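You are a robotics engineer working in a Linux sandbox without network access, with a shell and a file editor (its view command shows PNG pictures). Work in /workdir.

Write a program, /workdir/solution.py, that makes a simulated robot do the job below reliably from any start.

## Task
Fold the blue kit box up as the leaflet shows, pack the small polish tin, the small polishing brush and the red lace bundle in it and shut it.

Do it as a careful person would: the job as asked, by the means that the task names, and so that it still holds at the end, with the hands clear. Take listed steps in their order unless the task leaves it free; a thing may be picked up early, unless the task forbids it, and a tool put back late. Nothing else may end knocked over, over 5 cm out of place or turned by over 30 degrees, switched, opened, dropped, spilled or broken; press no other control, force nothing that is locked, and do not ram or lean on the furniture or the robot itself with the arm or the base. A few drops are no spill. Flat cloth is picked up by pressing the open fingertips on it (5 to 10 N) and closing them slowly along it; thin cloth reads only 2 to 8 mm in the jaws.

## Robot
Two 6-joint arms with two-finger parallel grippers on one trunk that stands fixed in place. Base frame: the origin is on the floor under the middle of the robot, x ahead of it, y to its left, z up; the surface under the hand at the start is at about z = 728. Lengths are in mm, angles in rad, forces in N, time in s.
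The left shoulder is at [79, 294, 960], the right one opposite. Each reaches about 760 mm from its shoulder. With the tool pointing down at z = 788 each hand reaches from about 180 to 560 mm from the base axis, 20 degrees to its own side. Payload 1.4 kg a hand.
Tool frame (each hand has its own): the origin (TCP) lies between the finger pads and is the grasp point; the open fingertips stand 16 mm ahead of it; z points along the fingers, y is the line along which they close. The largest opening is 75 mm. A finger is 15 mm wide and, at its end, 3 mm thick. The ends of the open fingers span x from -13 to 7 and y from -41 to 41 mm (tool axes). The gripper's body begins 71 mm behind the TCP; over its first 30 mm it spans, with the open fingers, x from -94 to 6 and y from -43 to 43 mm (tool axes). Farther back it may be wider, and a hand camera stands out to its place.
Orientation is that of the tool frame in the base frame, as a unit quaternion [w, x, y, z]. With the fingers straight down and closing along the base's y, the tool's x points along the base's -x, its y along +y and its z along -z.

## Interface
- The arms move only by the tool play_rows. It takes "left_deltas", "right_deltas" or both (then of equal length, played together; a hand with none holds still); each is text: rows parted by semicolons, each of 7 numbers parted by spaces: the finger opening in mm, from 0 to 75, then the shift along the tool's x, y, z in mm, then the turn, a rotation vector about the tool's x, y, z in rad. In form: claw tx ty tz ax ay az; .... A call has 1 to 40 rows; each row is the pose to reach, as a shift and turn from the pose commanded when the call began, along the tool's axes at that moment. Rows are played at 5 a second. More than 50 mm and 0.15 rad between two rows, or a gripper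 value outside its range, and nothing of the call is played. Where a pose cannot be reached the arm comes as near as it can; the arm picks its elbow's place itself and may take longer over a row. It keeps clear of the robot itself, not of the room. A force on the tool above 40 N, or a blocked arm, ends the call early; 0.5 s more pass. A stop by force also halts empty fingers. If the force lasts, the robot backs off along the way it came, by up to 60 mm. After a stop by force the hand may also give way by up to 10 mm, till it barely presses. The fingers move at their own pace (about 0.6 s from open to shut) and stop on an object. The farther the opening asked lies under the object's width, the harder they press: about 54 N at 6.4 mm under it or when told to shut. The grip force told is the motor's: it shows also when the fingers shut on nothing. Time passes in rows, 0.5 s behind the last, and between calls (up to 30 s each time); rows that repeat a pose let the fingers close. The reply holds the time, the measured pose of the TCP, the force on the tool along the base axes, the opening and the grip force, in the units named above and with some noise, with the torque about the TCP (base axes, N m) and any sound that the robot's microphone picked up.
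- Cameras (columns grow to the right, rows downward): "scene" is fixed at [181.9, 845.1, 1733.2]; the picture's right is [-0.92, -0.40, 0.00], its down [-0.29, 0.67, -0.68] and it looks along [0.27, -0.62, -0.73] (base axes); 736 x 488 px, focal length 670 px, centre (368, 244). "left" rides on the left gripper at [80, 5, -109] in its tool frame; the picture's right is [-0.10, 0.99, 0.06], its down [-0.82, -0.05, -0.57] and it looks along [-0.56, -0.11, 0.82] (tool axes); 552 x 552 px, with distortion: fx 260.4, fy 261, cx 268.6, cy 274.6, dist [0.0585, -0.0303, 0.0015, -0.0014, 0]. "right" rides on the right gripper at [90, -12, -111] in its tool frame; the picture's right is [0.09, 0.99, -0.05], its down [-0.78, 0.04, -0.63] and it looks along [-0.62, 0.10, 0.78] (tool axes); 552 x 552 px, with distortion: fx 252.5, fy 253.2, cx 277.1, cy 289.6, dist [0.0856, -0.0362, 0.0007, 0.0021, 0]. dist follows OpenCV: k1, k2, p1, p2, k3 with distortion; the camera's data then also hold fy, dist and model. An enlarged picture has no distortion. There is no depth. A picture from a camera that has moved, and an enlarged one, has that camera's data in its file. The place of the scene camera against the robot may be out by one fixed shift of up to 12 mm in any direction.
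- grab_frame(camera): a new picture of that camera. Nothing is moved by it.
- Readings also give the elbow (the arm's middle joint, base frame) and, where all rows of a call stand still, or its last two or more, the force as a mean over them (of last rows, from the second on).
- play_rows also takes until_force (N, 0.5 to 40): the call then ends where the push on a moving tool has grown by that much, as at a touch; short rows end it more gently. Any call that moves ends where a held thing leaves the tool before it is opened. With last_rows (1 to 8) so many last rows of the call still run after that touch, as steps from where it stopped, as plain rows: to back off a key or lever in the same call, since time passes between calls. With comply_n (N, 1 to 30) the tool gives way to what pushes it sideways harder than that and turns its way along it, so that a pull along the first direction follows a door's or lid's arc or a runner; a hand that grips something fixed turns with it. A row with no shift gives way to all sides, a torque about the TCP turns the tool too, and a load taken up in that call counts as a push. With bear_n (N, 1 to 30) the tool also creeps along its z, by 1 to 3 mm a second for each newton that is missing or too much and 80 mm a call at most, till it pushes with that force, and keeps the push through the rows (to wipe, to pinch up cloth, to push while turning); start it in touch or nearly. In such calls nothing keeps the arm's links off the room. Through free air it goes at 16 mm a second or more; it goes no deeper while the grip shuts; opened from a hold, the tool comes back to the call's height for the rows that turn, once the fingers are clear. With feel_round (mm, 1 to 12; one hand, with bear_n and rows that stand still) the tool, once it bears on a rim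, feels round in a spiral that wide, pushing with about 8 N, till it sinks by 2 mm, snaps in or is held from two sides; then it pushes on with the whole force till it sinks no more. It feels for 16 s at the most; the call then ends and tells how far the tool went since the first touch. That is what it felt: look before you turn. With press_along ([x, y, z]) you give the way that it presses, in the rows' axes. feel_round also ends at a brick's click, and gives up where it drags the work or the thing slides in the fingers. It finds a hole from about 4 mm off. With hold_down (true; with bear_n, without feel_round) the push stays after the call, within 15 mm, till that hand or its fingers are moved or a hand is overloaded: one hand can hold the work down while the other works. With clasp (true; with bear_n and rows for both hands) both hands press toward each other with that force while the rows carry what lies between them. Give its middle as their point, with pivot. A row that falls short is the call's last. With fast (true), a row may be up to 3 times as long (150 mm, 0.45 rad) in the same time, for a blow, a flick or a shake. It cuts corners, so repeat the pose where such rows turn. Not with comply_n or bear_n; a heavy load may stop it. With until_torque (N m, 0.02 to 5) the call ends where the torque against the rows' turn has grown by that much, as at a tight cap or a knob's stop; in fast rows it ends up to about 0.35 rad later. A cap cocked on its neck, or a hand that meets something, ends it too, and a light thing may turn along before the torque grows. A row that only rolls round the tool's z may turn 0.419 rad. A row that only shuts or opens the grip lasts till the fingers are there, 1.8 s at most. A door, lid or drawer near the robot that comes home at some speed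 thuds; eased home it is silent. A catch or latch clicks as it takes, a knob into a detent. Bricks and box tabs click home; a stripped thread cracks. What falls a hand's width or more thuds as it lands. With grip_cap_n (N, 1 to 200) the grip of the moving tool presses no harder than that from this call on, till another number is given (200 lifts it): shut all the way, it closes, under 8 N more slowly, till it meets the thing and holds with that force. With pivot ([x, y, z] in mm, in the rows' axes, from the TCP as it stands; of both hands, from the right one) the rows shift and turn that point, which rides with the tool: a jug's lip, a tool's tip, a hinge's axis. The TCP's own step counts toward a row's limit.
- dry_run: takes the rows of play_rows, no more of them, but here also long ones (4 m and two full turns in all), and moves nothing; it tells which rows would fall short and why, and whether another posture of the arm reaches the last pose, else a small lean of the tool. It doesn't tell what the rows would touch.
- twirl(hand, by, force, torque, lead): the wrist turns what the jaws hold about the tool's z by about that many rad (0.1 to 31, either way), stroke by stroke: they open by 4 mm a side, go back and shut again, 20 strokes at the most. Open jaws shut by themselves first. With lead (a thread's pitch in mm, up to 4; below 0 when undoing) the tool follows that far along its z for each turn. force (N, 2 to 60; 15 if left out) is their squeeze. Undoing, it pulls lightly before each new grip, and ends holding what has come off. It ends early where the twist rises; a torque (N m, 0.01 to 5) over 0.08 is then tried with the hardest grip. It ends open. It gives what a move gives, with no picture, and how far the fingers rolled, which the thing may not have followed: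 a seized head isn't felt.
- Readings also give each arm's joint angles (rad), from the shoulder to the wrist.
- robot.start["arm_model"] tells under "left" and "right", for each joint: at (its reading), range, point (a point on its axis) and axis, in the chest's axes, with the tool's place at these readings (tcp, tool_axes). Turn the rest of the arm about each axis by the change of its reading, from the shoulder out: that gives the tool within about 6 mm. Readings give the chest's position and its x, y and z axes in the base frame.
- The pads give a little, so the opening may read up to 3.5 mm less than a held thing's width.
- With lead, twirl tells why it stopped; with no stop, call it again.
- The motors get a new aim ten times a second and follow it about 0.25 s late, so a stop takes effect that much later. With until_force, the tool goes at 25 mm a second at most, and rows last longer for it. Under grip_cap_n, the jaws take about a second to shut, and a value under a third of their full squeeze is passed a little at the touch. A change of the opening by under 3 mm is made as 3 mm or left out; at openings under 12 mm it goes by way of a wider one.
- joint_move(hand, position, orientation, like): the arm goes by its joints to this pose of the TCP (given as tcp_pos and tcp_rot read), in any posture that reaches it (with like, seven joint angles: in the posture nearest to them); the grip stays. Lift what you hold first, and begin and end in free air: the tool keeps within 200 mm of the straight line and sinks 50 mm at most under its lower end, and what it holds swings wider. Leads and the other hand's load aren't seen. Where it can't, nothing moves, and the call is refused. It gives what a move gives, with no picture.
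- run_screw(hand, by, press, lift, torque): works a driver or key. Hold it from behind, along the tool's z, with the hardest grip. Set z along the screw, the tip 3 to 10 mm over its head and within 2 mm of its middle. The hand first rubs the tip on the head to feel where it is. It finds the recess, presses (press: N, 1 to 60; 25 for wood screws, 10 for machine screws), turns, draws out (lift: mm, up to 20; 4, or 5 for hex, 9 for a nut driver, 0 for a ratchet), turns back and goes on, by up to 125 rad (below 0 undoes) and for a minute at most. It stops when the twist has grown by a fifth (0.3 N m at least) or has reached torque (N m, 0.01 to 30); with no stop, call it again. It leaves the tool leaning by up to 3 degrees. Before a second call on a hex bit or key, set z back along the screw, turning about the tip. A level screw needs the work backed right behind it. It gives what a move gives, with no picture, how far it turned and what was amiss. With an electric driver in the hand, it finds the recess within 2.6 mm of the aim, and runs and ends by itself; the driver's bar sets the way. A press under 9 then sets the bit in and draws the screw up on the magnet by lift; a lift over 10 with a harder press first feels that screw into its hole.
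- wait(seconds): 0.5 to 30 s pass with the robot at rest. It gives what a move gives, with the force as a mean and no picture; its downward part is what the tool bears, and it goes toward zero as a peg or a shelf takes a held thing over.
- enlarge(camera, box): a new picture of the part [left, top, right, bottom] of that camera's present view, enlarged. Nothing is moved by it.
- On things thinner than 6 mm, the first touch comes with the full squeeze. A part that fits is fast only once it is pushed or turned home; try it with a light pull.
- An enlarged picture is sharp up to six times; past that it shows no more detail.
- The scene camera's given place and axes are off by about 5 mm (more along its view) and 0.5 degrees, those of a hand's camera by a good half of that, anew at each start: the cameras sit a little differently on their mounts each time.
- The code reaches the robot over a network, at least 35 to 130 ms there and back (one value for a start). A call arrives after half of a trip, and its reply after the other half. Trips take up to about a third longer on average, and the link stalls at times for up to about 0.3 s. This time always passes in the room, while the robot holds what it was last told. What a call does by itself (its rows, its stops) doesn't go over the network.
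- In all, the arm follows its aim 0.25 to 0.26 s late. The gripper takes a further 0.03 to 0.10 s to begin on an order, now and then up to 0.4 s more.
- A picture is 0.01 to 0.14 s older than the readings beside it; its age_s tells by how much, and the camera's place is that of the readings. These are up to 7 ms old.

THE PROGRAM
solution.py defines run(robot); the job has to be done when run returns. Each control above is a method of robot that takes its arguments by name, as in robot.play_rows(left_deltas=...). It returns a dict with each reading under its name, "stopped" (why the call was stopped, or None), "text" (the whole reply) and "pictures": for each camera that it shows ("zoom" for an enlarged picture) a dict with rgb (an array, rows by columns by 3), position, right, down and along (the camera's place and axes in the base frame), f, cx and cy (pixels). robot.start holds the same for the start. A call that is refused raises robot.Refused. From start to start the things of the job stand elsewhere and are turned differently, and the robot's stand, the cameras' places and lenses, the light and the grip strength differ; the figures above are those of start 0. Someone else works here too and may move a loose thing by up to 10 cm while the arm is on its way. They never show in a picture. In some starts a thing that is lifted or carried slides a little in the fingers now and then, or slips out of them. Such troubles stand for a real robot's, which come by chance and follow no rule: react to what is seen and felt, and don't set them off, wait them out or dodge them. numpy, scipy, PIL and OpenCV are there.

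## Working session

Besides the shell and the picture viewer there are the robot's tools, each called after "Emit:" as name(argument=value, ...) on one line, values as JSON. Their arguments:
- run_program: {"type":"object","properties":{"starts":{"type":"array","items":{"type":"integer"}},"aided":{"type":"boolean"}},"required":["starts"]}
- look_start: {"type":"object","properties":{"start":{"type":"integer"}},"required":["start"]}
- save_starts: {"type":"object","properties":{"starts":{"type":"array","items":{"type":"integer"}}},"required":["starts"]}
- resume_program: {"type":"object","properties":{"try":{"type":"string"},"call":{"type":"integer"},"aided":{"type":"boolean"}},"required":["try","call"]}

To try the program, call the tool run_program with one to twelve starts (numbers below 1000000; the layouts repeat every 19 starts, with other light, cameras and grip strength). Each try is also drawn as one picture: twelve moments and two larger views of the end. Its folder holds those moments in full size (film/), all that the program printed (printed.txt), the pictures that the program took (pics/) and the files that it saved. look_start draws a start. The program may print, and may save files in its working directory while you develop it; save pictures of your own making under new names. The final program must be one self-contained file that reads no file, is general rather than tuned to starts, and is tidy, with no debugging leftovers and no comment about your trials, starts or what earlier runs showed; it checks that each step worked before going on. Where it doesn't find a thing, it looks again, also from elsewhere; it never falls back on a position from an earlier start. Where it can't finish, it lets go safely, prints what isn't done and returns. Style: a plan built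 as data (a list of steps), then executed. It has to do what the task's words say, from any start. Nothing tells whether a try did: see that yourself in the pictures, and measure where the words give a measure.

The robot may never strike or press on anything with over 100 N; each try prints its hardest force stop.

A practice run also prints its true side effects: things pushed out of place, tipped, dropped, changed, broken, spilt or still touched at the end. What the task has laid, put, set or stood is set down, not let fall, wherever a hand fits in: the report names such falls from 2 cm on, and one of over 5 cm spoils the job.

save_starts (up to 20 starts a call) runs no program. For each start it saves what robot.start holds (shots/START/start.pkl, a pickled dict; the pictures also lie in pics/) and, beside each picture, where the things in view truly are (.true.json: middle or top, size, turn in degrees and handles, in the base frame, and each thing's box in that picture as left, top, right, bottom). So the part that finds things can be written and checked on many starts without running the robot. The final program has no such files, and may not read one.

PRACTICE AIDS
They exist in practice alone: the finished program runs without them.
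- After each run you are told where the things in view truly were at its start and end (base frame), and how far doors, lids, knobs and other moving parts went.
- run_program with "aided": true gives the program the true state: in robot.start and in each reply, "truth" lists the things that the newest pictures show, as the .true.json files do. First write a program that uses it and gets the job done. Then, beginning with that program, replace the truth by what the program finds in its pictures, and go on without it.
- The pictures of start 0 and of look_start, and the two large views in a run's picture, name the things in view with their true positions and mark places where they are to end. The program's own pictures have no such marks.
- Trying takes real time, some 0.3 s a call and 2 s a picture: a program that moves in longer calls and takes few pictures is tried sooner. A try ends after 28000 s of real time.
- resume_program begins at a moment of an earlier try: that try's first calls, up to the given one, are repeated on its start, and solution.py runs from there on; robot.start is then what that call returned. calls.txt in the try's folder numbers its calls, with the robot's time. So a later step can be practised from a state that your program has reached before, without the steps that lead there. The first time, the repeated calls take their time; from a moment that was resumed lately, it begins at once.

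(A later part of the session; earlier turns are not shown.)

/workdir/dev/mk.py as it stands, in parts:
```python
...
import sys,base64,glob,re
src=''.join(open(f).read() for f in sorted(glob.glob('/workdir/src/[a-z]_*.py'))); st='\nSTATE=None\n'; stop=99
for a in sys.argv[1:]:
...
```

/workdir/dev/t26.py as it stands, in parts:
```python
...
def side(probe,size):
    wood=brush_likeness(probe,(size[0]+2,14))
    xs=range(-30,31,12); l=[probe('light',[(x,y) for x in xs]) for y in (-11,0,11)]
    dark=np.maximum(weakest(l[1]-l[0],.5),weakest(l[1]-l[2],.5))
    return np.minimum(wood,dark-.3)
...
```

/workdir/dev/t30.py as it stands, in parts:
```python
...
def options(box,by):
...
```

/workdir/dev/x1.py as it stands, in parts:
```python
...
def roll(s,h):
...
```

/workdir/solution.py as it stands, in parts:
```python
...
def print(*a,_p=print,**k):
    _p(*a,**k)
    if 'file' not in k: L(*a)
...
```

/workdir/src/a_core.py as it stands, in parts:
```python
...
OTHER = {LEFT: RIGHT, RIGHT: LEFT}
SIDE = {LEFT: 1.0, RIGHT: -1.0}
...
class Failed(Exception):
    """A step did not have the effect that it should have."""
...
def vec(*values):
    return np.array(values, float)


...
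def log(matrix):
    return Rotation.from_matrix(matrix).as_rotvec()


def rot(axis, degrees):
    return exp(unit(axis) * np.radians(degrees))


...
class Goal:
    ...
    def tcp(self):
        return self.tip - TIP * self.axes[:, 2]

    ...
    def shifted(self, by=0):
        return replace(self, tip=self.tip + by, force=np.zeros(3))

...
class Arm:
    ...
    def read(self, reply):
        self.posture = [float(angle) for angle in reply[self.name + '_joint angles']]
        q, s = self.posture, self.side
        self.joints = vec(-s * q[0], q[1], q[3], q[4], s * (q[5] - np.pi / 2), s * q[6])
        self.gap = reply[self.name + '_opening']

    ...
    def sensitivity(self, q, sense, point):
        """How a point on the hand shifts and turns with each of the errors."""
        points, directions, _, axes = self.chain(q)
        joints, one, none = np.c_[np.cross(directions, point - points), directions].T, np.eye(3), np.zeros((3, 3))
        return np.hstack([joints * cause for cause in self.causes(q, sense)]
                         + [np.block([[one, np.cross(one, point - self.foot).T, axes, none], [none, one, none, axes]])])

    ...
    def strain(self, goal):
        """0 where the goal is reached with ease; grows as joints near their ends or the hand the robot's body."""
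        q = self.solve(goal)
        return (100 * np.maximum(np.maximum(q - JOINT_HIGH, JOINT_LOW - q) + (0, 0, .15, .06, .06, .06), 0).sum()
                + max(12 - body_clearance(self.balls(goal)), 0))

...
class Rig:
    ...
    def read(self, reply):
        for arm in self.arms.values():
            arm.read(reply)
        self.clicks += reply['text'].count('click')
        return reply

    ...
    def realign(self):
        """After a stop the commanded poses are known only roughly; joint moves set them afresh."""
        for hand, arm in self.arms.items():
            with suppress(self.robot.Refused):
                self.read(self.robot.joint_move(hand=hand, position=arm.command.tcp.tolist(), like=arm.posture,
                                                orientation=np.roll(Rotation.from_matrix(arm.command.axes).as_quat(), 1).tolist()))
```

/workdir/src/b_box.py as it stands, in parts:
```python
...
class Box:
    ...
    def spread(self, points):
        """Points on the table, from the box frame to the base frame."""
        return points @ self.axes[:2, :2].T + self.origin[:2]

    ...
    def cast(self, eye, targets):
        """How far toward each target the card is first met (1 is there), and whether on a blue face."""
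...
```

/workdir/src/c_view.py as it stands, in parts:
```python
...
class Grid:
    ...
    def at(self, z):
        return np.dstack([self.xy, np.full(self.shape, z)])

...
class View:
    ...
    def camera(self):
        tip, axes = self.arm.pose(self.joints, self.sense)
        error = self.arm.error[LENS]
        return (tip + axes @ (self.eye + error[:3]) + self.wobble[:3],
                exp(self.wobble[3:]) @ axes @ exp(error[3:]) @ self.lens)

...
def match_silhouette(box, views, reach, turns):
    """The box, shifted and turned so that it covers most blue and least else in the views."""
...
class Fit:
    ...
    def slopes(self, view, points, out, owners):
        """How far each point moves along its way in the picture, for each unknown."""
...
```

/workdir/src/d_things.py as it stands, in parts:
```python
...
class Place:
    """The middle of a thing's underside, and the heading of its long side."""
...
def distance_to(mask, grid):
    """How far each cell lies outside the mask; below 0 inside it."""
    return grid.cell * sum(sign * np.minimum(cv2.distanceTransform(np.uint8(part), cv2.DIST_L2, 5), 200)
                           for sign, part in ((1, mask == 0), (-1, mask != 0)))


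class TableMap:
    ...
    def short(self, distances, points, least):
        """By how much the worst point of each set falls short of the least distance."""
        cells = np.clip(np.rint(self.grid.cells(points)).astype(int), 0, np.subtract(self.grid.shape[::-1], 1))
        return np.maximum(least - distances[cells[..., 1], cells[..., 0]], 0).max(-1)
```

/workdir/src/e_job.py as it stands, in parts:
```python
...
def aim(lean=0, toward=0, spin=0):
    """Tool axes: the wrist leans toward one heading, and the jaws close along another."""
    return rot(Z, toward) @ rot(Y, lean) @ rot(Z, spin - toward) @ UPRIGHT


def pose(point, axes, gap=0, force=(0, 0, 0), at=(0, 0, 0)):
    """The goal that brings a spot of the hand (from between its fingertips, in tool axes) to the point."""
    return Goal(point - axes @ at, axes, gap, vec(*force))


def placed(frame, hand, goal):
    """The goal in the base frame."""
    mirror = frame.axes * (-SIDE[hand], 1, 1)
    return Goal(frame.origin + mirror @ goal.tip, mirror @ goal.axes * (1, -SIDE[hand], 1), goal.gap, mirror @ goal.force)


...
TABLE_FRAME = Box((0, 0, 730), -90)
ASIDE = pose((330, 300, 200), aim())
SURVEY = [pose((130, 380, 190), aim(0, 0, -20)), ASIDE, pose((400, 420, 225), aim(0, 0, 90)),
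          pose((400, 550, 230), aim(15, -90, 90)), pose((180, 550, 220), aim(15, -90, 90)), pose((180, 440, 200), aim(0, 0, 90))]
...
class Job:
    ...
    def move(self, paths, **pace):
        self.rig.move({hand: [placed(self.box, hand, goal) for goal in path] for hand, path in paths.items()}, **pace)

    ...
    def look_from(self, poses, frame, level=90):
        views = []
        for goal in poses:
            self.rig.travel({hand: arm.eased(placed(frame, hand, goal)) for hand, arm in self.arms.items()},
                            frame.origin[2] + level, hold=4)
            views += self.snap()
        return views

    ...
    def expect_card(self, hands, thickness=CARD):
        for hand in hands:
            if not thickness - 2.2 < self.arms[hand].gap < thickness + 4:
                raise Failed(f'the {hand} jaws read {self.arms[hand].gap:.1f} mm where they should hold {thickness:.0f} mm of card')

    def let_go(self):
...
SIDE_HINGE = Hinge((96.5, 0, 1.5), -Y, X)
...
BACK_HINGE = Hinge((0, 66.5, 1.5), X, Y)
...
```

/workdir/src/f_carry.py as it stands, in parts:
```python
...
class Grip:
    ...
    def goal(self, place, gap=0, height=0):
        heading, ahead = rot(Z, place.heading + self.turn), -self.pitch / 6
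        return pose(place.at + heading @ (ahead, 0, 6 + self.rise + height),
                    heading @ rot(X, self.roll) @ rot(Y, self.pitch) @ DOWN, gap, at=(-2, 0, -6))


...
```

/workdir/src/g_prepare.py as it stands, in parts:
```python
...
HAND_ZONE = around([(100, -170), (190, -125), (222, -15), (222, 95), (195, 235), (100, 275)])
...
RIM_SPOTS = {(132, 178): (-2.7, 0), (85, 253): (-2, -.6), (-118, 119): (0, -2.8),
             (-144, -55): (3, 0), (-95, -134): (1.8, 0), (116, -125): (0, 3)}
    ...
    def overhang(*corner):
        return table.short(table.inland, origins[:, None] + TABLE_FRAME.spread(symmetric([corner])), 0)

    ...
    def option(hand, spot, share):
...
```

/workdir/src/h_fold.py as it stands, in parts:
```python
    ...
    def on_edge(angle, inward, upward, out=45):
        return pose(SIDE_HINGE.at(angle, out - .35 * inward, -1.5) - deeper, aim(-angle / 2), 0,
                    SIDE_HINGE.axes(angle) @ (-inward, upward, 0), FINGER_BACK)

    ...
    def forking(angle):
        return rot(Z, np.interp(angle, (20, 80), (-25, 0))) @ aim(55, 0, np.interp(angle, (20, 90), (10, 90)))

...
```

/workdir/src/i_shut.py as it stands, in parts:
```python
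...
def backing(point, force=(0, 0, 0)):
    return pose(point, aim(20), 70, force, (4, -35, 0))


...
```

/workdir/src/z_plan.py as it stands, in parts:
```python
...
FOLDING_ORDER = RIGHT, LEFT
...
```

```bash
cd /workdir && python3 -c "import black" ; python3 -c "import yapf"; python3 -c "import autopep8"; awk 'length>120 {print FILENAME":"FNR": "$0}' src/*.py | wc -l; awk 'length>120 {print FILENAME":"FNR": "$0}' src/*.py | sed 's/^src\///'
```

```text
51
a_core.py:228:         return ';'.join(' '.join(f'{v:.5f}' for v in (np.clip(order.gap, 0, 75), *(order.tcp - origin) @ axes, *log(axes.T @ order.axes)))
a_core.py:330:                                                 orientation=np.roll(Rotation.from_matrix(arm.command.axes).as_quat(), 1).tolist()))
b_box.py:41:             hand + ' tab': ('inner wall', (0, -160.6), -X, drawn([(36, -160.6), (38, -163.6), (68, -163.6), (70, -160.6)]))})
b_box.py:131:         """Where a view should show blue end: points, the way out of the blue, panels, and whether no card lies beyond."""
b_box.py:147:         return points, out / np.linalg.norm(out, axis=1)[:, None], owners[keep], np.isinf(self.cast(eye, points + 7 * across)[0])
c_view.py:18:     cv2.fillConvexPoly(image, cv2.convexHull(np.rint(np.clip(points, -4000, 4000) * 8).astype(np.int32)), value, shift=3)
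c_view.py:51:         self.focal, self.centre = vec(picture['f'], picture.get('fy', picture['f'])), vec(picture['cx'], picture['cy']) - .5
c_view.py:69:         finger = [(5, -1, 1), (5, 4, 1), (-6, -1, 1), (-6, 4, 1), (9, -2, -30), (8, 14, -40), (6, -4, -80), (6, 26, -80),
c_view.py:200:             slopes[:, 4 + k] = moved * np.radians(np.cross(points - turn @ panel.point - shift, pull) @ turn @ panel.axis)
c_view.py:203:             slopes[:, self.parts[view.arm]] = slopes[:, self.parts[view]] @ view.arm.sensitivity(view.joints, view.sense, view.camera()[0])
d_things.py:30:     """A disc full of lettering, with a pale ring and a dark rim, on plain wood; or one that glares or lies on the card."""
d_things.py:90:                 spots = np.asarray(spots) @ rot(Z, heading)[:2, :2].T / grid.cell + margin + vec(columns - 1, rows - 1) / 2
d_things.py:157:             weights.append(seen * np.clip((eye[2] - points[..., 2]) / np.linalg.norm(eye - points, axis=-1) - .4, 0, .25))
d_things.py:159:             line = np.maximum(cv2.morphologyEx(light, cv2.MORPH_BLACKHAT, np.ones((7, 7))), 1.3 * np.hypot(*np.gradient(light)))
d_things.py:173:         self.headroom = distance_to(cv2.morphologyEx(np.uint8((wood < .6) & ~loose), cv2.MORPH_OPEN, np.ones((11, 11))), grid)
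e_job.py:23:     return Goal(frame.origin + mirror @ goal.tip, mirror @ goal.axes * (1, -SIDE[hand], 1), goal.gap, mirror @ goal.force)
e_job.py:33:           pose((400, 550, 230), aim(15, -90, 90)), pose((180, 550, 220), aim(15, -90, 90)), pose((180, 440, 200), aim(0, 0, 90))]
e_job.py:35:           pose((500, 500, 225), aim(0, 0, 30)), pose((290, 580, 215), aim(15, -90, 20)), pose((130, 520, 200), aim(10, -90, 20))]
e_job.py:118:             self.box = box or match_silhouette(last, self.look_from(SURVEY[:2], TABLE_FRAME, 190), 220, range(0, 360, 6))[0]
e_job.py:129:                 raise Failed(f'the {hand} jaws read {self.arms[hand].gap:.1f} mm where they should hold {thickness:.0f} mm of card')
e_job.py:138:             paths[hand] = rest, loose, clear, clear.shifted(arm.side * Y * max(170 - arm.side * (clear.tip - middle)[1], 0))
e_job.py:178:         self.job.rig.move({self.hand: [goal], self.brace.name: [replace(self.brace.goal, force=vec(*-goal.force[:2], -8))]},
f_carry.py:62:     """Three poses from which the camera sees the place from well above: over the grip, or with the camera at the side."""
f_carry.py:68:     goals = [arm.eased(grip.goal(place, 75).shifted(shift)) for shift in vec((0, 0, 65), (-30, 30, 110), (-30, -30, 110))]
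f_carry.py:70:         goals.append(min((pose(place.at, aim(lean, toward, toward + spin), 75, at=(10, 0, back)) for lean in range(0, 36, 5)), key=cost))
f_carry.py:159:         return min(abs(x + SIDE[hand] * thing.column), abs(abs(x) - thing.column) + 10) + abs(y - 4) + (90 - turn) - 15 * room
f_carry.py:163:     x, y, turn = min([*product(range(-60, 61, 5), [4], [90]), *product(range(-35, 36, 5), range(-26, 35, 10), [0])], key=cost)
g_prepare.py:5: GAUGING = [pose((130, 0, 120), aim(0, 0, 20)), pose((130, -40, 60), aim(10, 0, 90)), pose((100, 0, 80), aim(45, 20, 20)),
g_prepare.py:6:            pose((130, 150, 70), aim(45, -30, 40)), pose((110, 40, 100), aim(35, -50, 40)), pose((110, 30, 50), aim(20, -40, -10))]
g_prepare.py:44:     sides = origins[np.argmin(np.linalg.norm(origins - (406, 10), axis=1) + crowding + 4 * overhang(40, -105) + 10 * overhang(165, -15))]
g_prepare.py:62:                 + 5 * max(np.linalg.norm(point - (420, 0)) - 130, 0) + 20 * max(350 - point[0], 0) + table.short(things, swept, 10)
g_prepare.py:79:                 + 30 * table.short(np.minimum(table.room, others), outlines, 22) + 5 * table.short(table.headroom, outlines, 60))
g_prepare.py:83:     return {hand: [Place(vec(*spot, place.at[2]), heading + turn) for cost, spot, heading in sorted(options, key=lambda o: o[0])
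g_prepare.py:91:     needed = job.table.away_from([box.spread(BLANK_ZONE) for box in way] + [box.spread(HAND_ZONE) for box in job.stations.values()])
g_prepare.py:127:     job.rig.travel({hand: goals[0].shifted(15 * Z), OTHER[hand]: placed(TABLE_FRAME, OTHER[hand], ASIDE)}, job.box.origin[2] + 70)
g_prepare.py:135:         stages = [box.with_middle(box.middle, box.yaw + turn) for turn in np.linspace(-4 * way, share * by, 2 + int(abs(share * by) / 10))]
g_prepare.py:142:         cost = (job.table.short(job.table.inland, points, 20) + max(map(arm.strain, goals)) + helper.strain(pin) + 2 * max(22 - room, 0)
g_prepare.py:147:     _, hand, spot, goals, pin = min((option(*choice) for choice in product(HANDS, RIM_SPOTS, (1, .7, .4))), key=lambda o: o[0])
h_fold.py:15:     job.move({hand: [on_edge(rest, 0, 0, 53).shifted(12 * Z), on_edge(rest, 0, 0, 52), on_edge(rest, 0, -3, 50)]}, step=5)
h_fold.py:57:         push.to(folding(angle, 36, -1.5, angle / 35 if angle < 130 else 9), (-2, -1, -1), (2, 12, 1), SIDE_HINGE.axes(angle))
h_fold.py:70:         axes = aim(np.interp(facing, (50, 110), (30, 15)), 0, np.clip(90 + way * (facing - 90), 10, 100 if way > 0 else 130))
h_fold.py:117:     job.move(both([replace(hinge.swing(grip, -angle), force=-min(angle / 8, 3) * Z) for angle in np.linspace(0, 46, 6)]))
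h_fold.py:218:     way_down = [pose(BACK_HINGE.at(angle, 70, off, 25), holding) for angle, off in ((slope, 15), (slope / 2, 1.5), (0, 1.5))]
h_fold.py:251:         return pose(BACK_HINGE.at(angle, 186, -1.5, along), forking(angle), 50, force * BACK_HINGE.axes(angle)[:, 1], (0, -25, 0))
h_fold.py:260:     job.move({hand: [under_flap(angle, np.interp(angle, (35, 80), (60, 30)), 1.5) for angle in np.linspace(low + 11, 96, 6)]})
i_shut.py:86:     job.move({helper: [opened.shifted(vec(25, 0, 20)), pose((140, -50, 75), opened.axes, 20), pose((135, 85, 70), aim(30, 0, 30), 50),
z_plan.py:12:     locks: tuple = ()                               # the creases that it locks square, which the angles alone do not tell
z_plan.py:23:            {hand + ' side': (76, 84, 105), hand + ' front ear': (-60, -13, 60), hand + ' back ear': (-60, -13, 60)}, tries=8)
z_plan.py:34:          locks=('front wall', 'wall top', 'inner wall', 'left side', 'right side', 'left front ear', 'right front ear')),
z_plan.py:37:     *[Step(f'fold the {hand} lid wing in', fold_wing, (hand,), {hand + ' wing': (87, 96, 135)}) for hand in FOLDING_ORDER],
z_plan.py:40:     *[Step(f'pack the {thing.name}', pack, PACKING_ORDER[:count], tries=6) for count, thing in enumerate(PACKING_ORDER, 1)],Traceback (most recent call last):
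  File "<string>", line 1, in <module>
    import black
ModuleNotFoundError: No module named 'black'
Traceback (most recent call last):
  File "<string>", line 1, in <module>
    import yapf
ModuleNotFoundError: No module named 'yapf'
Traceback (most recent call last):
  File "<string>", line 1, in <module>
    import autopep8
ModuleNotFoundError: No module named 'autopep8'
```

```bash
cd /workdir/dev && cat ed.py && cat > /tmp/wrap.py <<'EOF'
import re
def sub(f,a,b):
    p='/workdir/src/'+f; s=open(p).read()
    assert s.count(a)==1,(f,a,s.count(a))
    open(p,'w').write(s.replace(a,b))
A,B,C,D,E,F,G,H,I,P='a_core.py b_box.py c_view.py d_things.py e_job.py f_carry.py g_prepare.py h_fold.py i_shut.py z_plan.py'.split()
sub(A,"""        return ';'.join(' '.join(f'{v:.5f}' for v in (np.clip(order.gap, 0, 75), *(order.tcp - origin) @ axes, *log(axes.T @ order.axes)))
                        for order in orders)
""","""        rows = [(np.clip(order.gap, 0, 75), *(order.tcp - origin) @ axes, *log(axes.T @ order.axes))
                for order in orders]
        return ';'.join(' '.join(f'{v:.5f}' for v in row) for row in rows)
""")
sub(A,"""            with suppress(self.robot.Refused):
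                self.read(self.robot.joint_move(hand=hand, position=arm.command.tcp.tolist(), like=arm.posture,
                                                orientation=np.roll(Rotation.from_matrix(arm.command.axes).as_quat(), 1).tolist()))
""","""            orientation = np.roll(Rotation.from_matrix(arm.command.axes).as_quat(), 1)
            with suppress(self.robot.Refused):
                self.read(self.robot.joint_move(hand=hand, position=arm.command.tcp.tolist(),
                                                orientation=orientation.tolist(), like=arm.posture))
""")
sub(B,"""-X, drawn([(36, -160.6), (38, -163.6)""","""-X, drawn(
                [(36, -160.6), (38, -163.6)""")
sub(B,'''"""Where a view should show blue end: points, the way out of the blue, panels, and whether no card lies beyond."""''',
      '''"""Where a view should show blue end: points, ways out of the blue, panels, and whether no card is beyond."""''')
sub(B,"""        return points, out / np.linalg.norm(out, axis=1)[:, None], owners[keep], np.isinf(self.cast(eye, points + 7 * across)[0])
""","""        outermost = np.isinf(self.cast(eye, points + 7 * across)[0])
        return points, out / np.linalg.norm(out, axis=1)[:, None], owners[keep], outermost
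""")
sub(C,"""    cv2.fillConvexPoly(image, cv2.convexHull(np.rint(np.clip(points, -4000, 4000) * 8).astype(np.int32)), value, shift=3)
""","""    eighths = np.rint(np.clip(points, -4000, 4000) * 8).astype(np.int32)
    cv2.fillConvexPoly(image, cv2.convexHull(eighths), value, shift=3)
""")
sub(C,"""        self.focal, self.centre = vec(picture['f'], picture.get('fy', picture['f'])), vec(picture['cx'], picture['cy']) - .5
""","""        self.focal = vec(picture['f'], picture.get('fy', picture['f']))
        self.centre = vec(picture['cx'], picture['cy']) - .5
""")
sub(C,"""(8, 14, -40), (6, -4, -80), (6, 26, -80),
                  (-60, -2, -68)""","""(8, 14, -40),
                  (6, -4, -80), (6, 26, -80), (-60, -2, -68)""")
sub(C,"""            slopes[:, 4 + k] = moved * np.radians(np.cross(points - turn @ panel.point - shift, pull) @ turn @ panel.axis)
""","""            levers = points - turn @ panel.point - shift
            slopes[:, 4 + k] = moved * np.radians(np.cross(levers, pull) @ turn @ panel.axis)
""")
sub(C,"""            slopes[:, self.parts[view.arm]] = slopes[:, self.parts[view]] @ view.arm.sensitivity(view.joints, view.sense, view.camera()[0])
""","""            sensitivity = view.arm.sensitivity(view.joints, view.sense, view.camera()[0])
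            slopes[:, self.parts[view.arm]] = slopes[:, self.parts[view]] @ sensitivity
""")
sub(D,'''"""A disc full of lettering, with a pale ring and a dark rim, on plain wood; or one that glares or lies on the card."""''',
      '''"""A lettered disc with a pale ring and a dark rim, on plain wood; or one that glares or lies on the card."""''')
sub(D,"""                spots = np.asarray(spots) @ rot(Z, heading)[:2, :2].T / grid.cell + margin + vec(columns - 1, rows - 1) / 2
""","""                spots = np.asarray(spots) @ rot(Z, heading)[:2, :2].T / grid.cell
                spots = spots + margin + vec(columns - 1, rows - 1) / 2
""")
sub(D,"""            weights.append(seen * np.clip((eye[2] - points[..., 2]) / np.linalg.norm(eye - points, axis=-1) - .4, 0, .25))
""","""            steepness = (eye[2] - points[..., 2]) / np.linalg.norm(eye - points, axis=-1)
            weights.append(seen * np.clip(steepness - .4, 0, .25))
""")
sub(D,"""            line = np.maximum(cv2.morphologyEx(light, cv2.MORPH_BLACKHAT, np.ones((7, 7))), 1.3 * np.hypot(*np.gradient(light)))
""","""            line = np.maximum(cv2.morphologyEx(light, cv2.MORPH_BLACKHAT, np.ones((7, 7))),
                              1.3 * np.hypot(*np.gradient(light)))
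""")
sub(D,"""        self.headroom = distance_to(cv2.morphologyEx(np.uint8((wood < .6) & ~loose), cv2.MORPH_OPEN, np.ones((11, 11))), grid)
""","""        bulky = cv2.morphologyEx(np.uint8((wood < .6) & ~loose), cv2.MORPH_OPEN, np.ones((11, 11)))
        self.headroom = distance_to(bulky, grid)
""")
sub(E,"""mirror @ goal.axes * (1, -SIDE[hand], 1), goal.gap, mirror @ goal.force)""","""mirror @ goal.axes * (1, -SIDE[hand], 1),
                goal.gap, mirror @ goal.force)""")
sub(E,"""aim(15, -90, 90)), pose((180, 440, 200)""","""aim(15, -90, 90)),
          pose((180, 440, 200)""")
sub(E,"""aim(15, -90, 20)), pose((130, 520, 200)""","""aim(15, -90, 20)),
          pose((130, 520, 200)""")
sub(E,"""            self.box = box or match_silhouette(last, self.look_from(SURVEY[:2], TABLE_FRAME, 190), 220, range(0, 360, 6))[0]
""","""            self.box = box or match_silhouette(
                last, self.look_from(SURVEY[:2], TABLE_FRAME, 190), 220, range(0, 360, 6))[0]
""")
sub(E,"""            if not thickness - 2.2 < self.arms[hand].gap < thickness + 4:
                raise Failed(f'the {hand} jaws read {self.arms[hand].gap:.1f} mm where they should hold {thickness:.0f} mm of card')
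""","""            gap = self.arms[hand].gap
            if not thickness - 2.2 < gap < thickness + 4:
                raise Failed(f'the {hand} jaws read {gap:.1f} mm where they should hold {thickness:.0f} mm of card')
""")
sub(E,"""            paths[hand] = rest, loose, clear, clear.shifted(arm.side * Y * max(170 - arm.side * (clear.tip - middle)[1], 0))
""","""            outward = arm.side * Y * max(170 - arm.side * (clear.tip - middle)[1], 0)
            paths[hand] = rest, loose, clear, clear.shifted(outward)
""")
sub(E,"""        self.job.rig.move({self.hand: [goal], self.brace.name: [replace(self.brace.goal, force=vec(*-goal.force[:2], -8))]},
                          step=6, hold=hold + 1)
""","""        bracing = replace(self.brace.goal, force=vec(*-goal.force[:2], -8))
        self.job.rig.move({self.hand: [goal], self.brace.name: [bracing]}, step=6, hold=hold + 1)
""")
sub(F,'''"""Three poses from which the camera sees the place from well above: over the grip, or with the camera at the side."""''',
      '''"""Three poses that show the place from well above: over the grip, or with the camera at the side."""''')
sub(F,"""shifted(shift)) for shift in vec((0, 0, 65)""","""shifted(shift))
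             for shift in vec((0, 0, 65)""")
sub(F,"""75, at=(10, 0, back)) for lean in range(0, 36, 5)), key=cost))""","""75, at=(10, 0, back))
                          for lean in range(0, 36, 5)), key=cost))""")
sub(F,"""        return min(abs(x + SIDE[hand] * thing.column), abs(abs(x) - thing.column) + 10) + abs(y - 4) + (90 - turn) - 15 * room
""","""        aside = min(abs(x + SIDE[hand] * thing.column), abs(abs(x) - thing.column) + 10)
        return aside + abs(y - 4) + (90 - turn) - 15 * room
""")
sub(F,"""    x, y, turn = min([*product(range(-60, 61, 5), [4], [90]), *product(""","""    x, y, turn = min([*product(range(-60, 61, 5), [4], [90]),
                      *product(""")
sub(G,"""GAUGING = [pose((130, 0, 120), aim(0, 0, 20)), pose((130, -40, 60), aim(10, 0, 90)), pose((100, 0, 80), aim(45, 20, 20)),
           pose((130, 150, 70), aim(45, -30, 40)), pose((110, 40, 100), aim(35, -50, 40)), pose((110, 30, 50), aim(20, -40, -10))]
""","""GAUGING = [pose((130, 0, 120), aim(0, 0, 20)), pose((130, -40, 60), aim(10, 0, 90)),
           pose((100, 0, 80), aim(45, 20, 20)), pose((130, 150, 70), aim(45, -30, 40)),
           pose((110, 40, 100), aim(35, -50, 40)), pose((110, 30, 50), aim(20, -40, -10))]
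""")
sub(G,"""+ crowding + 4 * overhang(40, -105) + 10 * overhang(165, -15))]""","""+ crowding
                              + 4 * overhang(40, -105) + 10 * overhang(165, -15))]""")
sub(G,""" + 20 * max(350 - point[0], 0) + table.short(things, swept, 10)
""",""" + 20 * max(350 - point[0], 0)
                + table.short(things, swept, 10)
""")
sub(G,"""outlines, 22) + 5 * table.short(table.headroom, outlines, 60))""","""outlines, 22)
                + 5 * table.short(table.headroom, outlines, 60))""")
sub(G,"""    return {hand: [Place(vec(*spot, place.at[2]), heading + turn) for cost, spot, heading in sorted(options, key=lambda o: o[0])
                   for turn in (0, 180) if cost < min(o[0] for o in options) + 120] for hand, options in found.items()}
""","""    ranked = {hand: sorted(options, key=lambda option: option[0]) for hand, options in found.items()}
    return {hand: [Place(vec(*spot, place.at[2]), heading + turn) for cost, spot, heading in options
                   for turn in (0, 180) if cost < options[0][0] + 120] for hand, options in ranked.items()}
""")
sub(G,"""for box in way] + [box.spread(HAND_ZONE)""","""for box in way]
                                 + [box.spread(HAND_ZONE)""")
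sub(G,"""placed(TABLE_FRAME, OTHER[hand], ASIDE)}, job.box.origin[2] + 70)""","""placed(TABLE_FRAME, OTHER[hand], ASIDE)},
                   job.box.origin[2] + 70)""")
sub(G,"""box.yaw + turn) for turn in np.linspace(-4 * way""","""box.yaw + turn)
                  for turn in np.linspace(-4 * way""")
sub(G,""" + helper.strain(pin) + 2 * max(22 - room, 0)
                + max(map(lean_of, goals)) - 10 * share - .08 * aside + 25 * job.setbacks[hand, spot])""",""" + helper.strain(pin)
                + 2 * max(22 - room, 0) + max(map(lean_of, goals)) - 10 * share - .08 * aside
                + 25 * job.setbacks[hand, spot])""")
sub(G,"""    _, hand, spot, goals, pin = min((option(*choice) for choice in product(HANDS, RIM_SPOTS, (1, .7, .4))), key=lambda o: o[0])
""","""    options = [option(*choice) for choice in product(HANDS, RIM_SPOTS, (1, .7, .4))]
    _, hand, spot, goals, pin = min(options, key=lambda choice: choice[0])
""")
sub(H,"""on_edge(rest, 0, -3, 50)]}, step=5)""","""on_edge(rest, 0, -3, 50)]},
             step=5)""")
sub(H,"""if angle < 130 else 9), (-2, -1, -1), (2, 12, 1), SIDE_HINGE.axes(angle))""","""if angle < 130 else 9),
                (-2, -1, -1), (2, 12, 1), SIDE_HINGE.axes(angle))""")
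sub(H,"""        axes = aim(np.interp(facing, (50, 110), (30, 15)), 0, np.clip(90 + way * (facing - 90), 10, 100 if way > 0 else 130))
""","""        spin = np.clip(90 + way * (facing - 90), 10, 100 if way > 0 else 130)
        axes = aim(np.interp(facing, (50, 110), (30, 15)), 0, spin)
""")
sub(H,"""force=-min(angle / 8, 3) * Z) for angle in""","""force=-min(angle / 8, 3) * Z)
                   for angle in""")
sub(H,"""off, 25), holding) for angle, off in""","""off, 25), holding)
                for angle, off in""")
sub(H,"""forking(angle), 50, force * BACK_HINGE""","""forking(angle), 50,
                    force * BACK_HINGE""")
sub(H,"""(60, 30)), 1.5) for angle in np.linspace(low""","""(60, 30)), 1.5)
                     for angle in np.linspace(low""")
sub(I,"""opened.axes, 20), pose((135, 85, 70), aim(30, 0, 30), 50),
                       backing((35, 84, 50)), backing((35, 80, 8))]}, turn=.12)""","""opened.axes, 20),
                       pose((135, 85, 70), aim(30, 0, 30), 50), backing((35, 84, 50)), backing((35, 80, 8))]}, turn=.12)""")
sub(P,"""# the creases that it locks square, which the angles alone do not tell""","""# the creases that it locks square, which no angle tells""")
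sub(P,"""hand + ' back ear': (-60, -13, 60)}, tries=8)
      for hand in FOLDING_ORDER],""","""hand + ' back ear': (-60, -13, 60)},
           tries=8) for hand in FOLDING_ORDER],""")
sub(P,"""'left side', 'right side', 'left front ear', 'right front ear')),""","""'left side', 'right side',
                'left front ear', 'right front ear')),""")
sub(P,"""{hand + ' wing': (87, 96, 135)}) for hand in FOLDING_ORDER],""","""{hand + ' wing': (87, 96, 135)})
      for hand in FOLDING_ORDER],""")
sub(P,"""tries=6) for count, thing""","""tries=6)
      for count, thing""")
EOF
python3 /tmp/wrap.py && cd /workdir && awk 'length>120 {print FILENAME":"FNR": "$0}' src/*.py; python3 dev/mk.py final && python3 - <<'EOF'
import ast,re
s=open('/workdir/solution.py').read()
t=ast.parse(s)
# names defined at top level and never used elsewhere
defs=[]
for n in ast.walk(t):
    if isinstance(n,(ast.FunctionDef,ast.ClassDef)): defs.append(n.name)
for n in t.body:
    if isinstance(n,ast.Assign):
        for x in n.targets:
            defs+= [y.id for y in ast.walk(x) if isinstance(y,ast.Name)]
for d in sorted(set(defs)):
    if len(re.findall(r'\b'+re.escape(d)+r'\b',s))<2: print('unused',d)
# unused locals
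for f in ast.walk(t):
    if isinstance(f,ast.FunctionDef):
        st={y.id for y in ast.walk(f) if isinstance(y,ast.Name) and isinstance(y.ctx,ast.Store)}|{a.arg for a in f.args.args}
        ld={y.id for y in ast.walk(f) if isinstance(y,ast.Name) and isinstance(y.ctx,ast.Load)}
        if st-ld-{'_','self'}: print(f.name, st-ld-{'_','self'})
# attributes stored, never read
sa={y.attr for y in ast.walk(t) if isinstance(y,ast.Attribute) and isinstance(y.ctx,ast.Store)}
la={y.attr for y in ast.walk(t) if isinstance(y,ast.Attribute) and isinstance(y.ctx,ast.Load)}
print(sa-la)
EOF
```

```text
import re,os
os.chdir('/workdir')
def sub(f,a,b,n=1):
    s=open(f).read(); assert a in s,(f,a); open(f,'w').write(s.replace(a,b) if n==0 else s.replace(a,b,n))
def between(f,a,b,new):
    s=open(f).read(); i=s.index(a); j=s.index(b,i) if b else len(s); open(f,'w').write(s[:i]+new+s[j:])
A,B,C,D,E,F,G,H,I,P=['src/'+f for f in sorted(os.listdir('src')) if f.endswith('.py')]
unused GAIN
unused LASH
unused SAG
set()
```

```bash
cd /workdir && mkdir -p bak/f && cp src/*.py bak/f/ && cp solution.py bak/f/solution_final_079.py
```

```text
(no output)
```

Emit:
run_program(starts=[304,305,306,307,308,309,310,311,312,313,314,315])

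```text
start 304: the program did not end by itself; ended at 23 s after 18 calls; force stops 0; side effects: none; picture: runs/079_start304/film.png
truly, at the start (base frame, mm): blue kit box middle [490.0, 49.0, 730.0], turned -58.0 degrees; small polish tin middle [587.0, 336.0, 738.0], turned 116.0 degrees; blue kit box inside top [491.0, 50.0, 731.0], turned -58.0 degrees; small polishing brush middle [352.0, -152.0, 739.0], turned -122.0 degrees; red lace bundle middle [429.0, 255.0, 737.0], turned 124.0 degrees; blue kit box inner wall middle [371.0, -26.0, 730.0], turned to 0.0 degrees (shut 90.0, open 0.0); blue kit box wall top middle [393.0, -13.0, 730.0], turned to -0.0 degrees (shut 90.0, open 0.0); blue kit box left front ear middle [348.0, 100.0, 730.0], turned to -0.0 degrees (shut 90.0, open 0.0); blue kit box front wall middle [414.0, 1.0, 730.0], turned to -0.0 degrees (shut 90.0, open 0.0); blue kit box left side middle [426.0, 150.0, 730.0], turned to 0.0 degrees (shut 90.0, open 0.0); blue kit box left back ear middle [501.0, 197.0, 730.0], turned to 0.0 degrees (shut 90.0, open 0.0); blue kit box right front ear middle [476.0, -100.0, 730.0], turned to -0.0 degrees (shut 90.0, open 0.0); blue kit box left lid wing middle [580.0, 235.0, 730.0], turned to 0.0 degrees (shut 90.0, open 0.0); blue kit box right side middle [554.0, -51.0, 730.0], turned to 0.0 degrees (shut 90.0, open 0.0); blue kit box back wall middle [565.0, 97.0, 730.0], turned to -0.0 degrees (shut 90.0, open 0.0); blue kit box lid middle [636.0, 142.0, 730.0], turned to -0.0 degrees (shut 90.0, open 0.0)
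truly, at the end (base frame, mm): blue kit box middle [490.0, 49.0, 730.0], turned -58.0 degrees; small polish tin middle [587.0, 336.0, 738.0], turned 116.0 degrees; blue kit box inside top [491.0, 50.0, 731.0], turned -58.0 degrees; small polishing brush middle [352.0, -152.0, 739.0], turned -122.0 degrees; red lace bundle middle [429.0, 255.0, 737.0], turned 124.0 degrees; blue kit box left side middle [426.0, 150.0, 730.0], turned to 0.0 degrees (shut 90.0, open 0.0); blue kit box left back ear middle [501.0, 197.0, 730.0], turned to 0.0 degrees (shut 90.0, open 0.0); blue kit box right front ear middle [476.0, -100.0, 730.0], turned to -0.0 degrees (shut 90.0, open 0.0); blue kit box left front ear middle [348.0, 100.0, 730.0], turned to -0.0 degrees (shut 90.0, open 0.0); shaped foam pad middle [496.0, -303.0, 733.0], turned -23.0 degrees; blue kit box left lid wing middle [580.0, 235.0, 730.0], turned to 0.0 degrees (shut 90.0, open 0.0); blue kit box back wall middle [565.0, 97.0, 730.0], turned to -0.0 degrees (shut 90.0, open 0.0); blue kit box inner wall middle [371.0, -26.0, 730.0], turned to 0.0 degrees (shut 90.0, open 0.0); blue kit box wall top middle [393.0, -13.0, 730.0], turned to -0.0 degrees (shut 90.0, open 0.0); blue kit box right side middle [554.0, -51.0, 730.0], turned to 0.0 degrees (shut 90.0, open 0.0); blue kit box front wall middle [414.0, 1.0, 730.0], turned to -0.0 degrees (shut 90.0, open 0.0)
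truly, parts that move: blue kit box inner wall turns from 90 (shut) to 0 (open) degrees: 0 at the start, 0 to 0 on the way, 0 at the end; blue kit box wall top turns from 90 (shut) to 0 (open) degrees: -0 at the start, -0 to -0 on the way, -0 at the end; blue kit box left front ear turns from 90 (shut) to 0 (open) degrees: -0 at the start, -0 to -0 on the way, -0 at the end; blue kit box front wall turns from 90 (shut) to 0 (open) degrees: -0 at the start, -0 to -0 on the way, -0 at the end; blue kit box left side turns from 90 (shut) to 0 (open) degrees: 0 at the start, 0 to 0 on the way, 0 at the end; blue kit box left back ear turns from 90 (shut) to 0 (open) degrees: 0 at the start, 0 to 0 on the way, 0 at the end; blue kit box right front ear turns from 90 (shut) to 0 (open) degrees: -0 at the start, -0 to -0 on the way, -0 at the end; blue kit box left lid wing turns from 90 (shut) to 0 (open) degrees: 0 at the start, 0 to 0 on the way, 0 at the end

start 305: the program ran to its end; ended at 476 s after 198 calls; force stops 0; side effects: none; picture: runs/079_start305/film.png
truly, at the start (base frame, mm): blue kit box middle [324.0, 42.0, 725.0], turned -97.0 degrees; small polish tin middle [360.0, 237.0, 733.0], turned -152.0 degrees; blue kit box inside top [326.0, 41.0, 726.0], turned -97.0 degrees; small polishing brush middle [595.0, 180.0, 734.0], turned -62.0 degrees; red lace bundle middle [331.0, -351.0, 732.0], turned 87.0 degrees; blue kit box left side middle [338.0, 160.0, 725.0], turned to 0.0 degrees (shut 90.0, open 0.0); blue kit box left back ear middle [426.0, 150.0, 725.0], turned to 0.0 degrees (shut 90.0, open 0.0); blue kit box left front ear middle [246.0, 170.0, 725.0], turned to -0.0 degrees (shut 90.0, open 0.0); blue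 kit box right side middle [310.0, -77.0, 725.0], turned to 0.0 degrees (shut 90.0, open 0.0); blue kit box right back ear middle [398.0, -87.0, 725.0], turned to 0.0 degrees (shut 90.0, open 0.0); blue kit box right front ear middle [219.0, -66.0, 725.0], turned to -0.0 degrees (shut 90.0, open 0.0); blue kit box back wall middle [413.0, 31.0, 725.0], turned to -0.0 degrees (shut 90.0, open 0.0); blue kit box front wall middle [235.0, 52.0, 725.0], turned to -0.0 degrees (shut 90.0, open 0.0); blue kit box left lid wing middle [511.0, 129.0, 725.0], turned to 0.0 degrees (shut 90.0, open 0.0); blue kit box wall top middle [210.0, 55.0, 725.0], turned to -0.0 degrees (shut 90.0, open 0.0); blue kit box right lid wing middle [486.0, -87.0, 725.0], turned to 0.0 degrees (shut 90.0, open 0.0)
truly, at the end (base frame, mm): blue kit box middle [324.0, 42.0, 725.0], turned -97.0 degrees; small polish tin middle [360.0, 237.0, 733.0], turned -152.0 degrees; blue kit box inside top [326.0, 41.0, 726.0], turned -97.0 degrees; small polishing brush middle [532.0, 214.0, 734.0], turned -58.0 degrees; red lace bundle middle [331.0, -351.0, 732.0], turned 87.0 degrees; blue kit box right lid wing middle [486.0, -87.0, 725.0], turned to 0.0 degrees (shut 90.0, open 0.0); blue kit box left lid wing middle [511.0, 129.0, 725.0], turned to 0.0 degrees (shut 90.0, open 0.0); blue kit box left back ear middle [426.0, 150.0, 725.0], turned to 0.0 degrees (shut 90.0, open 0.0); blue kit box right back ear middle [398.0, -87.0, 725.0], turned to 0.0 degrees (shut 90.0, open 0.0); box leaflet middle [743.0, -126.0, 856.0], turned -102.0 degrees; blue kit box lid middle [496.0, 22.0, 725.0], turned to -0.0 degrees (shut 90.0, open 0.0); blue kit box lid flap middle [575.0, 13.0, 725.0], turned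 to 0.0 degrees (shut 90.0, open 0.0); blue kit box left side middle [338.0, 160.0, 725.0], turned to 0.0 degrees (shut 90.0, open 0.0); blue kit box back wall middle [413.0, 31.0, 725.0], turned to -0.0 degrees (shut 90.0, open 0.0); blue kit box right side middle [310.0, -77.0, 725.0], turned to 0.0 degrees (shut 90.0, open 0.0); blue kit box right front ear middle [219.0, -66.0, 725.0], turned to -0.0 degrees (shut 90.0, open 0.0)
truly, parts that move: blue kit box left side turns from 90 (shut) to 0 (open) degrees: 0 at the start, 0 to 0 on the way, 0 at the end; blue kit box left back ear turns from 90 (shut) to 0 (open) degrees: 0 at the start, 0 to 0 on the way, 0 at the end; blue kit box left front ear turns from 90 (shut) to 0 (open) degrees: -0 at the start, -0 to -0 on the way, -0 at the end; blue kit box right side turns from 90 (shut) to 0 (open) degrees: 0 at the start, 0 to 0 on the way, 0 at the end; blue kit box right back ear turns from 90 (shut) to 0 (open) degrees: 0 at the start, 0 to 0 on the way, 0 at the end; blue kit box right front ear turns from 90 (shut) to 0 (open) degrees: -0 at the start, -0 to -0 on the way, -0 at the end; blue kit box back wall turns from 90 (shut) to 0 (open) degrees: -0 at the start, -0 to -0 on the way, -0 at the end; blue kit box front wall turns from 90 (shut) to 0 (open) degrees: -0 at the start, -0 to -0 on the way, -0 at the end
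set the polishing brush out of the way: the polishing brush is not between the fingers
set the polishing brush out of the way: not seen: polishing brush
set the polishing brush out of the way: not seen: polishing brush
set the polishing brush out of the way: not seen: polishing brush
set the polishing brush out of the way: not seen: polishing brush
Not done: set the polishing brush out of the way; set the polish tin out of the way; bring the flat box in front of the robot; gauge the hands against the box; fold the right side up; fold the left side up; fold the right back ear in; fold the left back ear in; loosen the back wall; move the tray to where the front wall can be worked; fold the right front ear in; fold the left front ear in; loosen the front wall; roll the front wall over and lock it; move the tray to where the lid can be worked; loosen the lid wings; fold the right lid wing in; fold the left lid wing in; raise the back wall and fold the flap in; pack the polish tin; pack the polishing brush; pack the lace bundle; shut the lid; take the hands clear

start 306: the program ran to its end; ended at 1302 s after 519 calls; force stops 0; side effects: none; picture: runs/079_start306/film.png
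truly, at the start (base frame, mm): blue kit box middle [401.0, -146.0, 736.0], turned -111.0 degrees; small polish tin middle [619.0, -14.0, 744.0], turned 15.0 degrees; blue kit box inside top [403.0, -146.0, 737.0], turned -111.0 degrees; small polishing brush middle [365.0, -393.0, 745.0], turned -65.0 degrees; red lace bundle middle [469.0, 147.0, 743.0], turned 63.0 degrees; blue kit box right front ear middle [273.0, -223.0, 736.0], turned to -0.0 degrees (shut 90.0, open 0.0); blue kit box right side middle [358.0, -257.0, 736.0], turned to 0.0 degrees (shut 90.0, open 0.0); blue kit box front wall middle [318.0, -113.0, 736.0], turned to -0.0 degrees (shut 90.0, open 0.0); blue kit box right back ear middle [441.0, -288.0, 736.0], turned to 0.0 degrees (shut 90.0, open 0.0); blue kit box wall top middle [294.0, -104.0, 736.0], turned to -0.0 degrees (shut 90.0, open 0.0); blue kit box inner wall middle [270.0, -95.0, 736.0], turned to -0.0 degrees (shut 90.0, open 0.0); blue kit box back wall middle [485.0, -178.0, 736.0], turned to -0.0 degrees (shut 90.0, open 0.0); blue kit box right lid wing middle [526.0, -310.0, 736.0], turned to 0.0 degrees (shut 90.0, open 0.0); shaped foam pad middle [386.0, -492.0, 739.0], turned 10.0 degrees; blue kit box left front ear middle [359.0, -1.0, 736.0], turned to -0.0 degrees (shut 90.0, open 0.0); blue kit box left side middle [444.0, -34.0, 736.0], turned to 0.0 degrees (shut 90.0, open 0.0)
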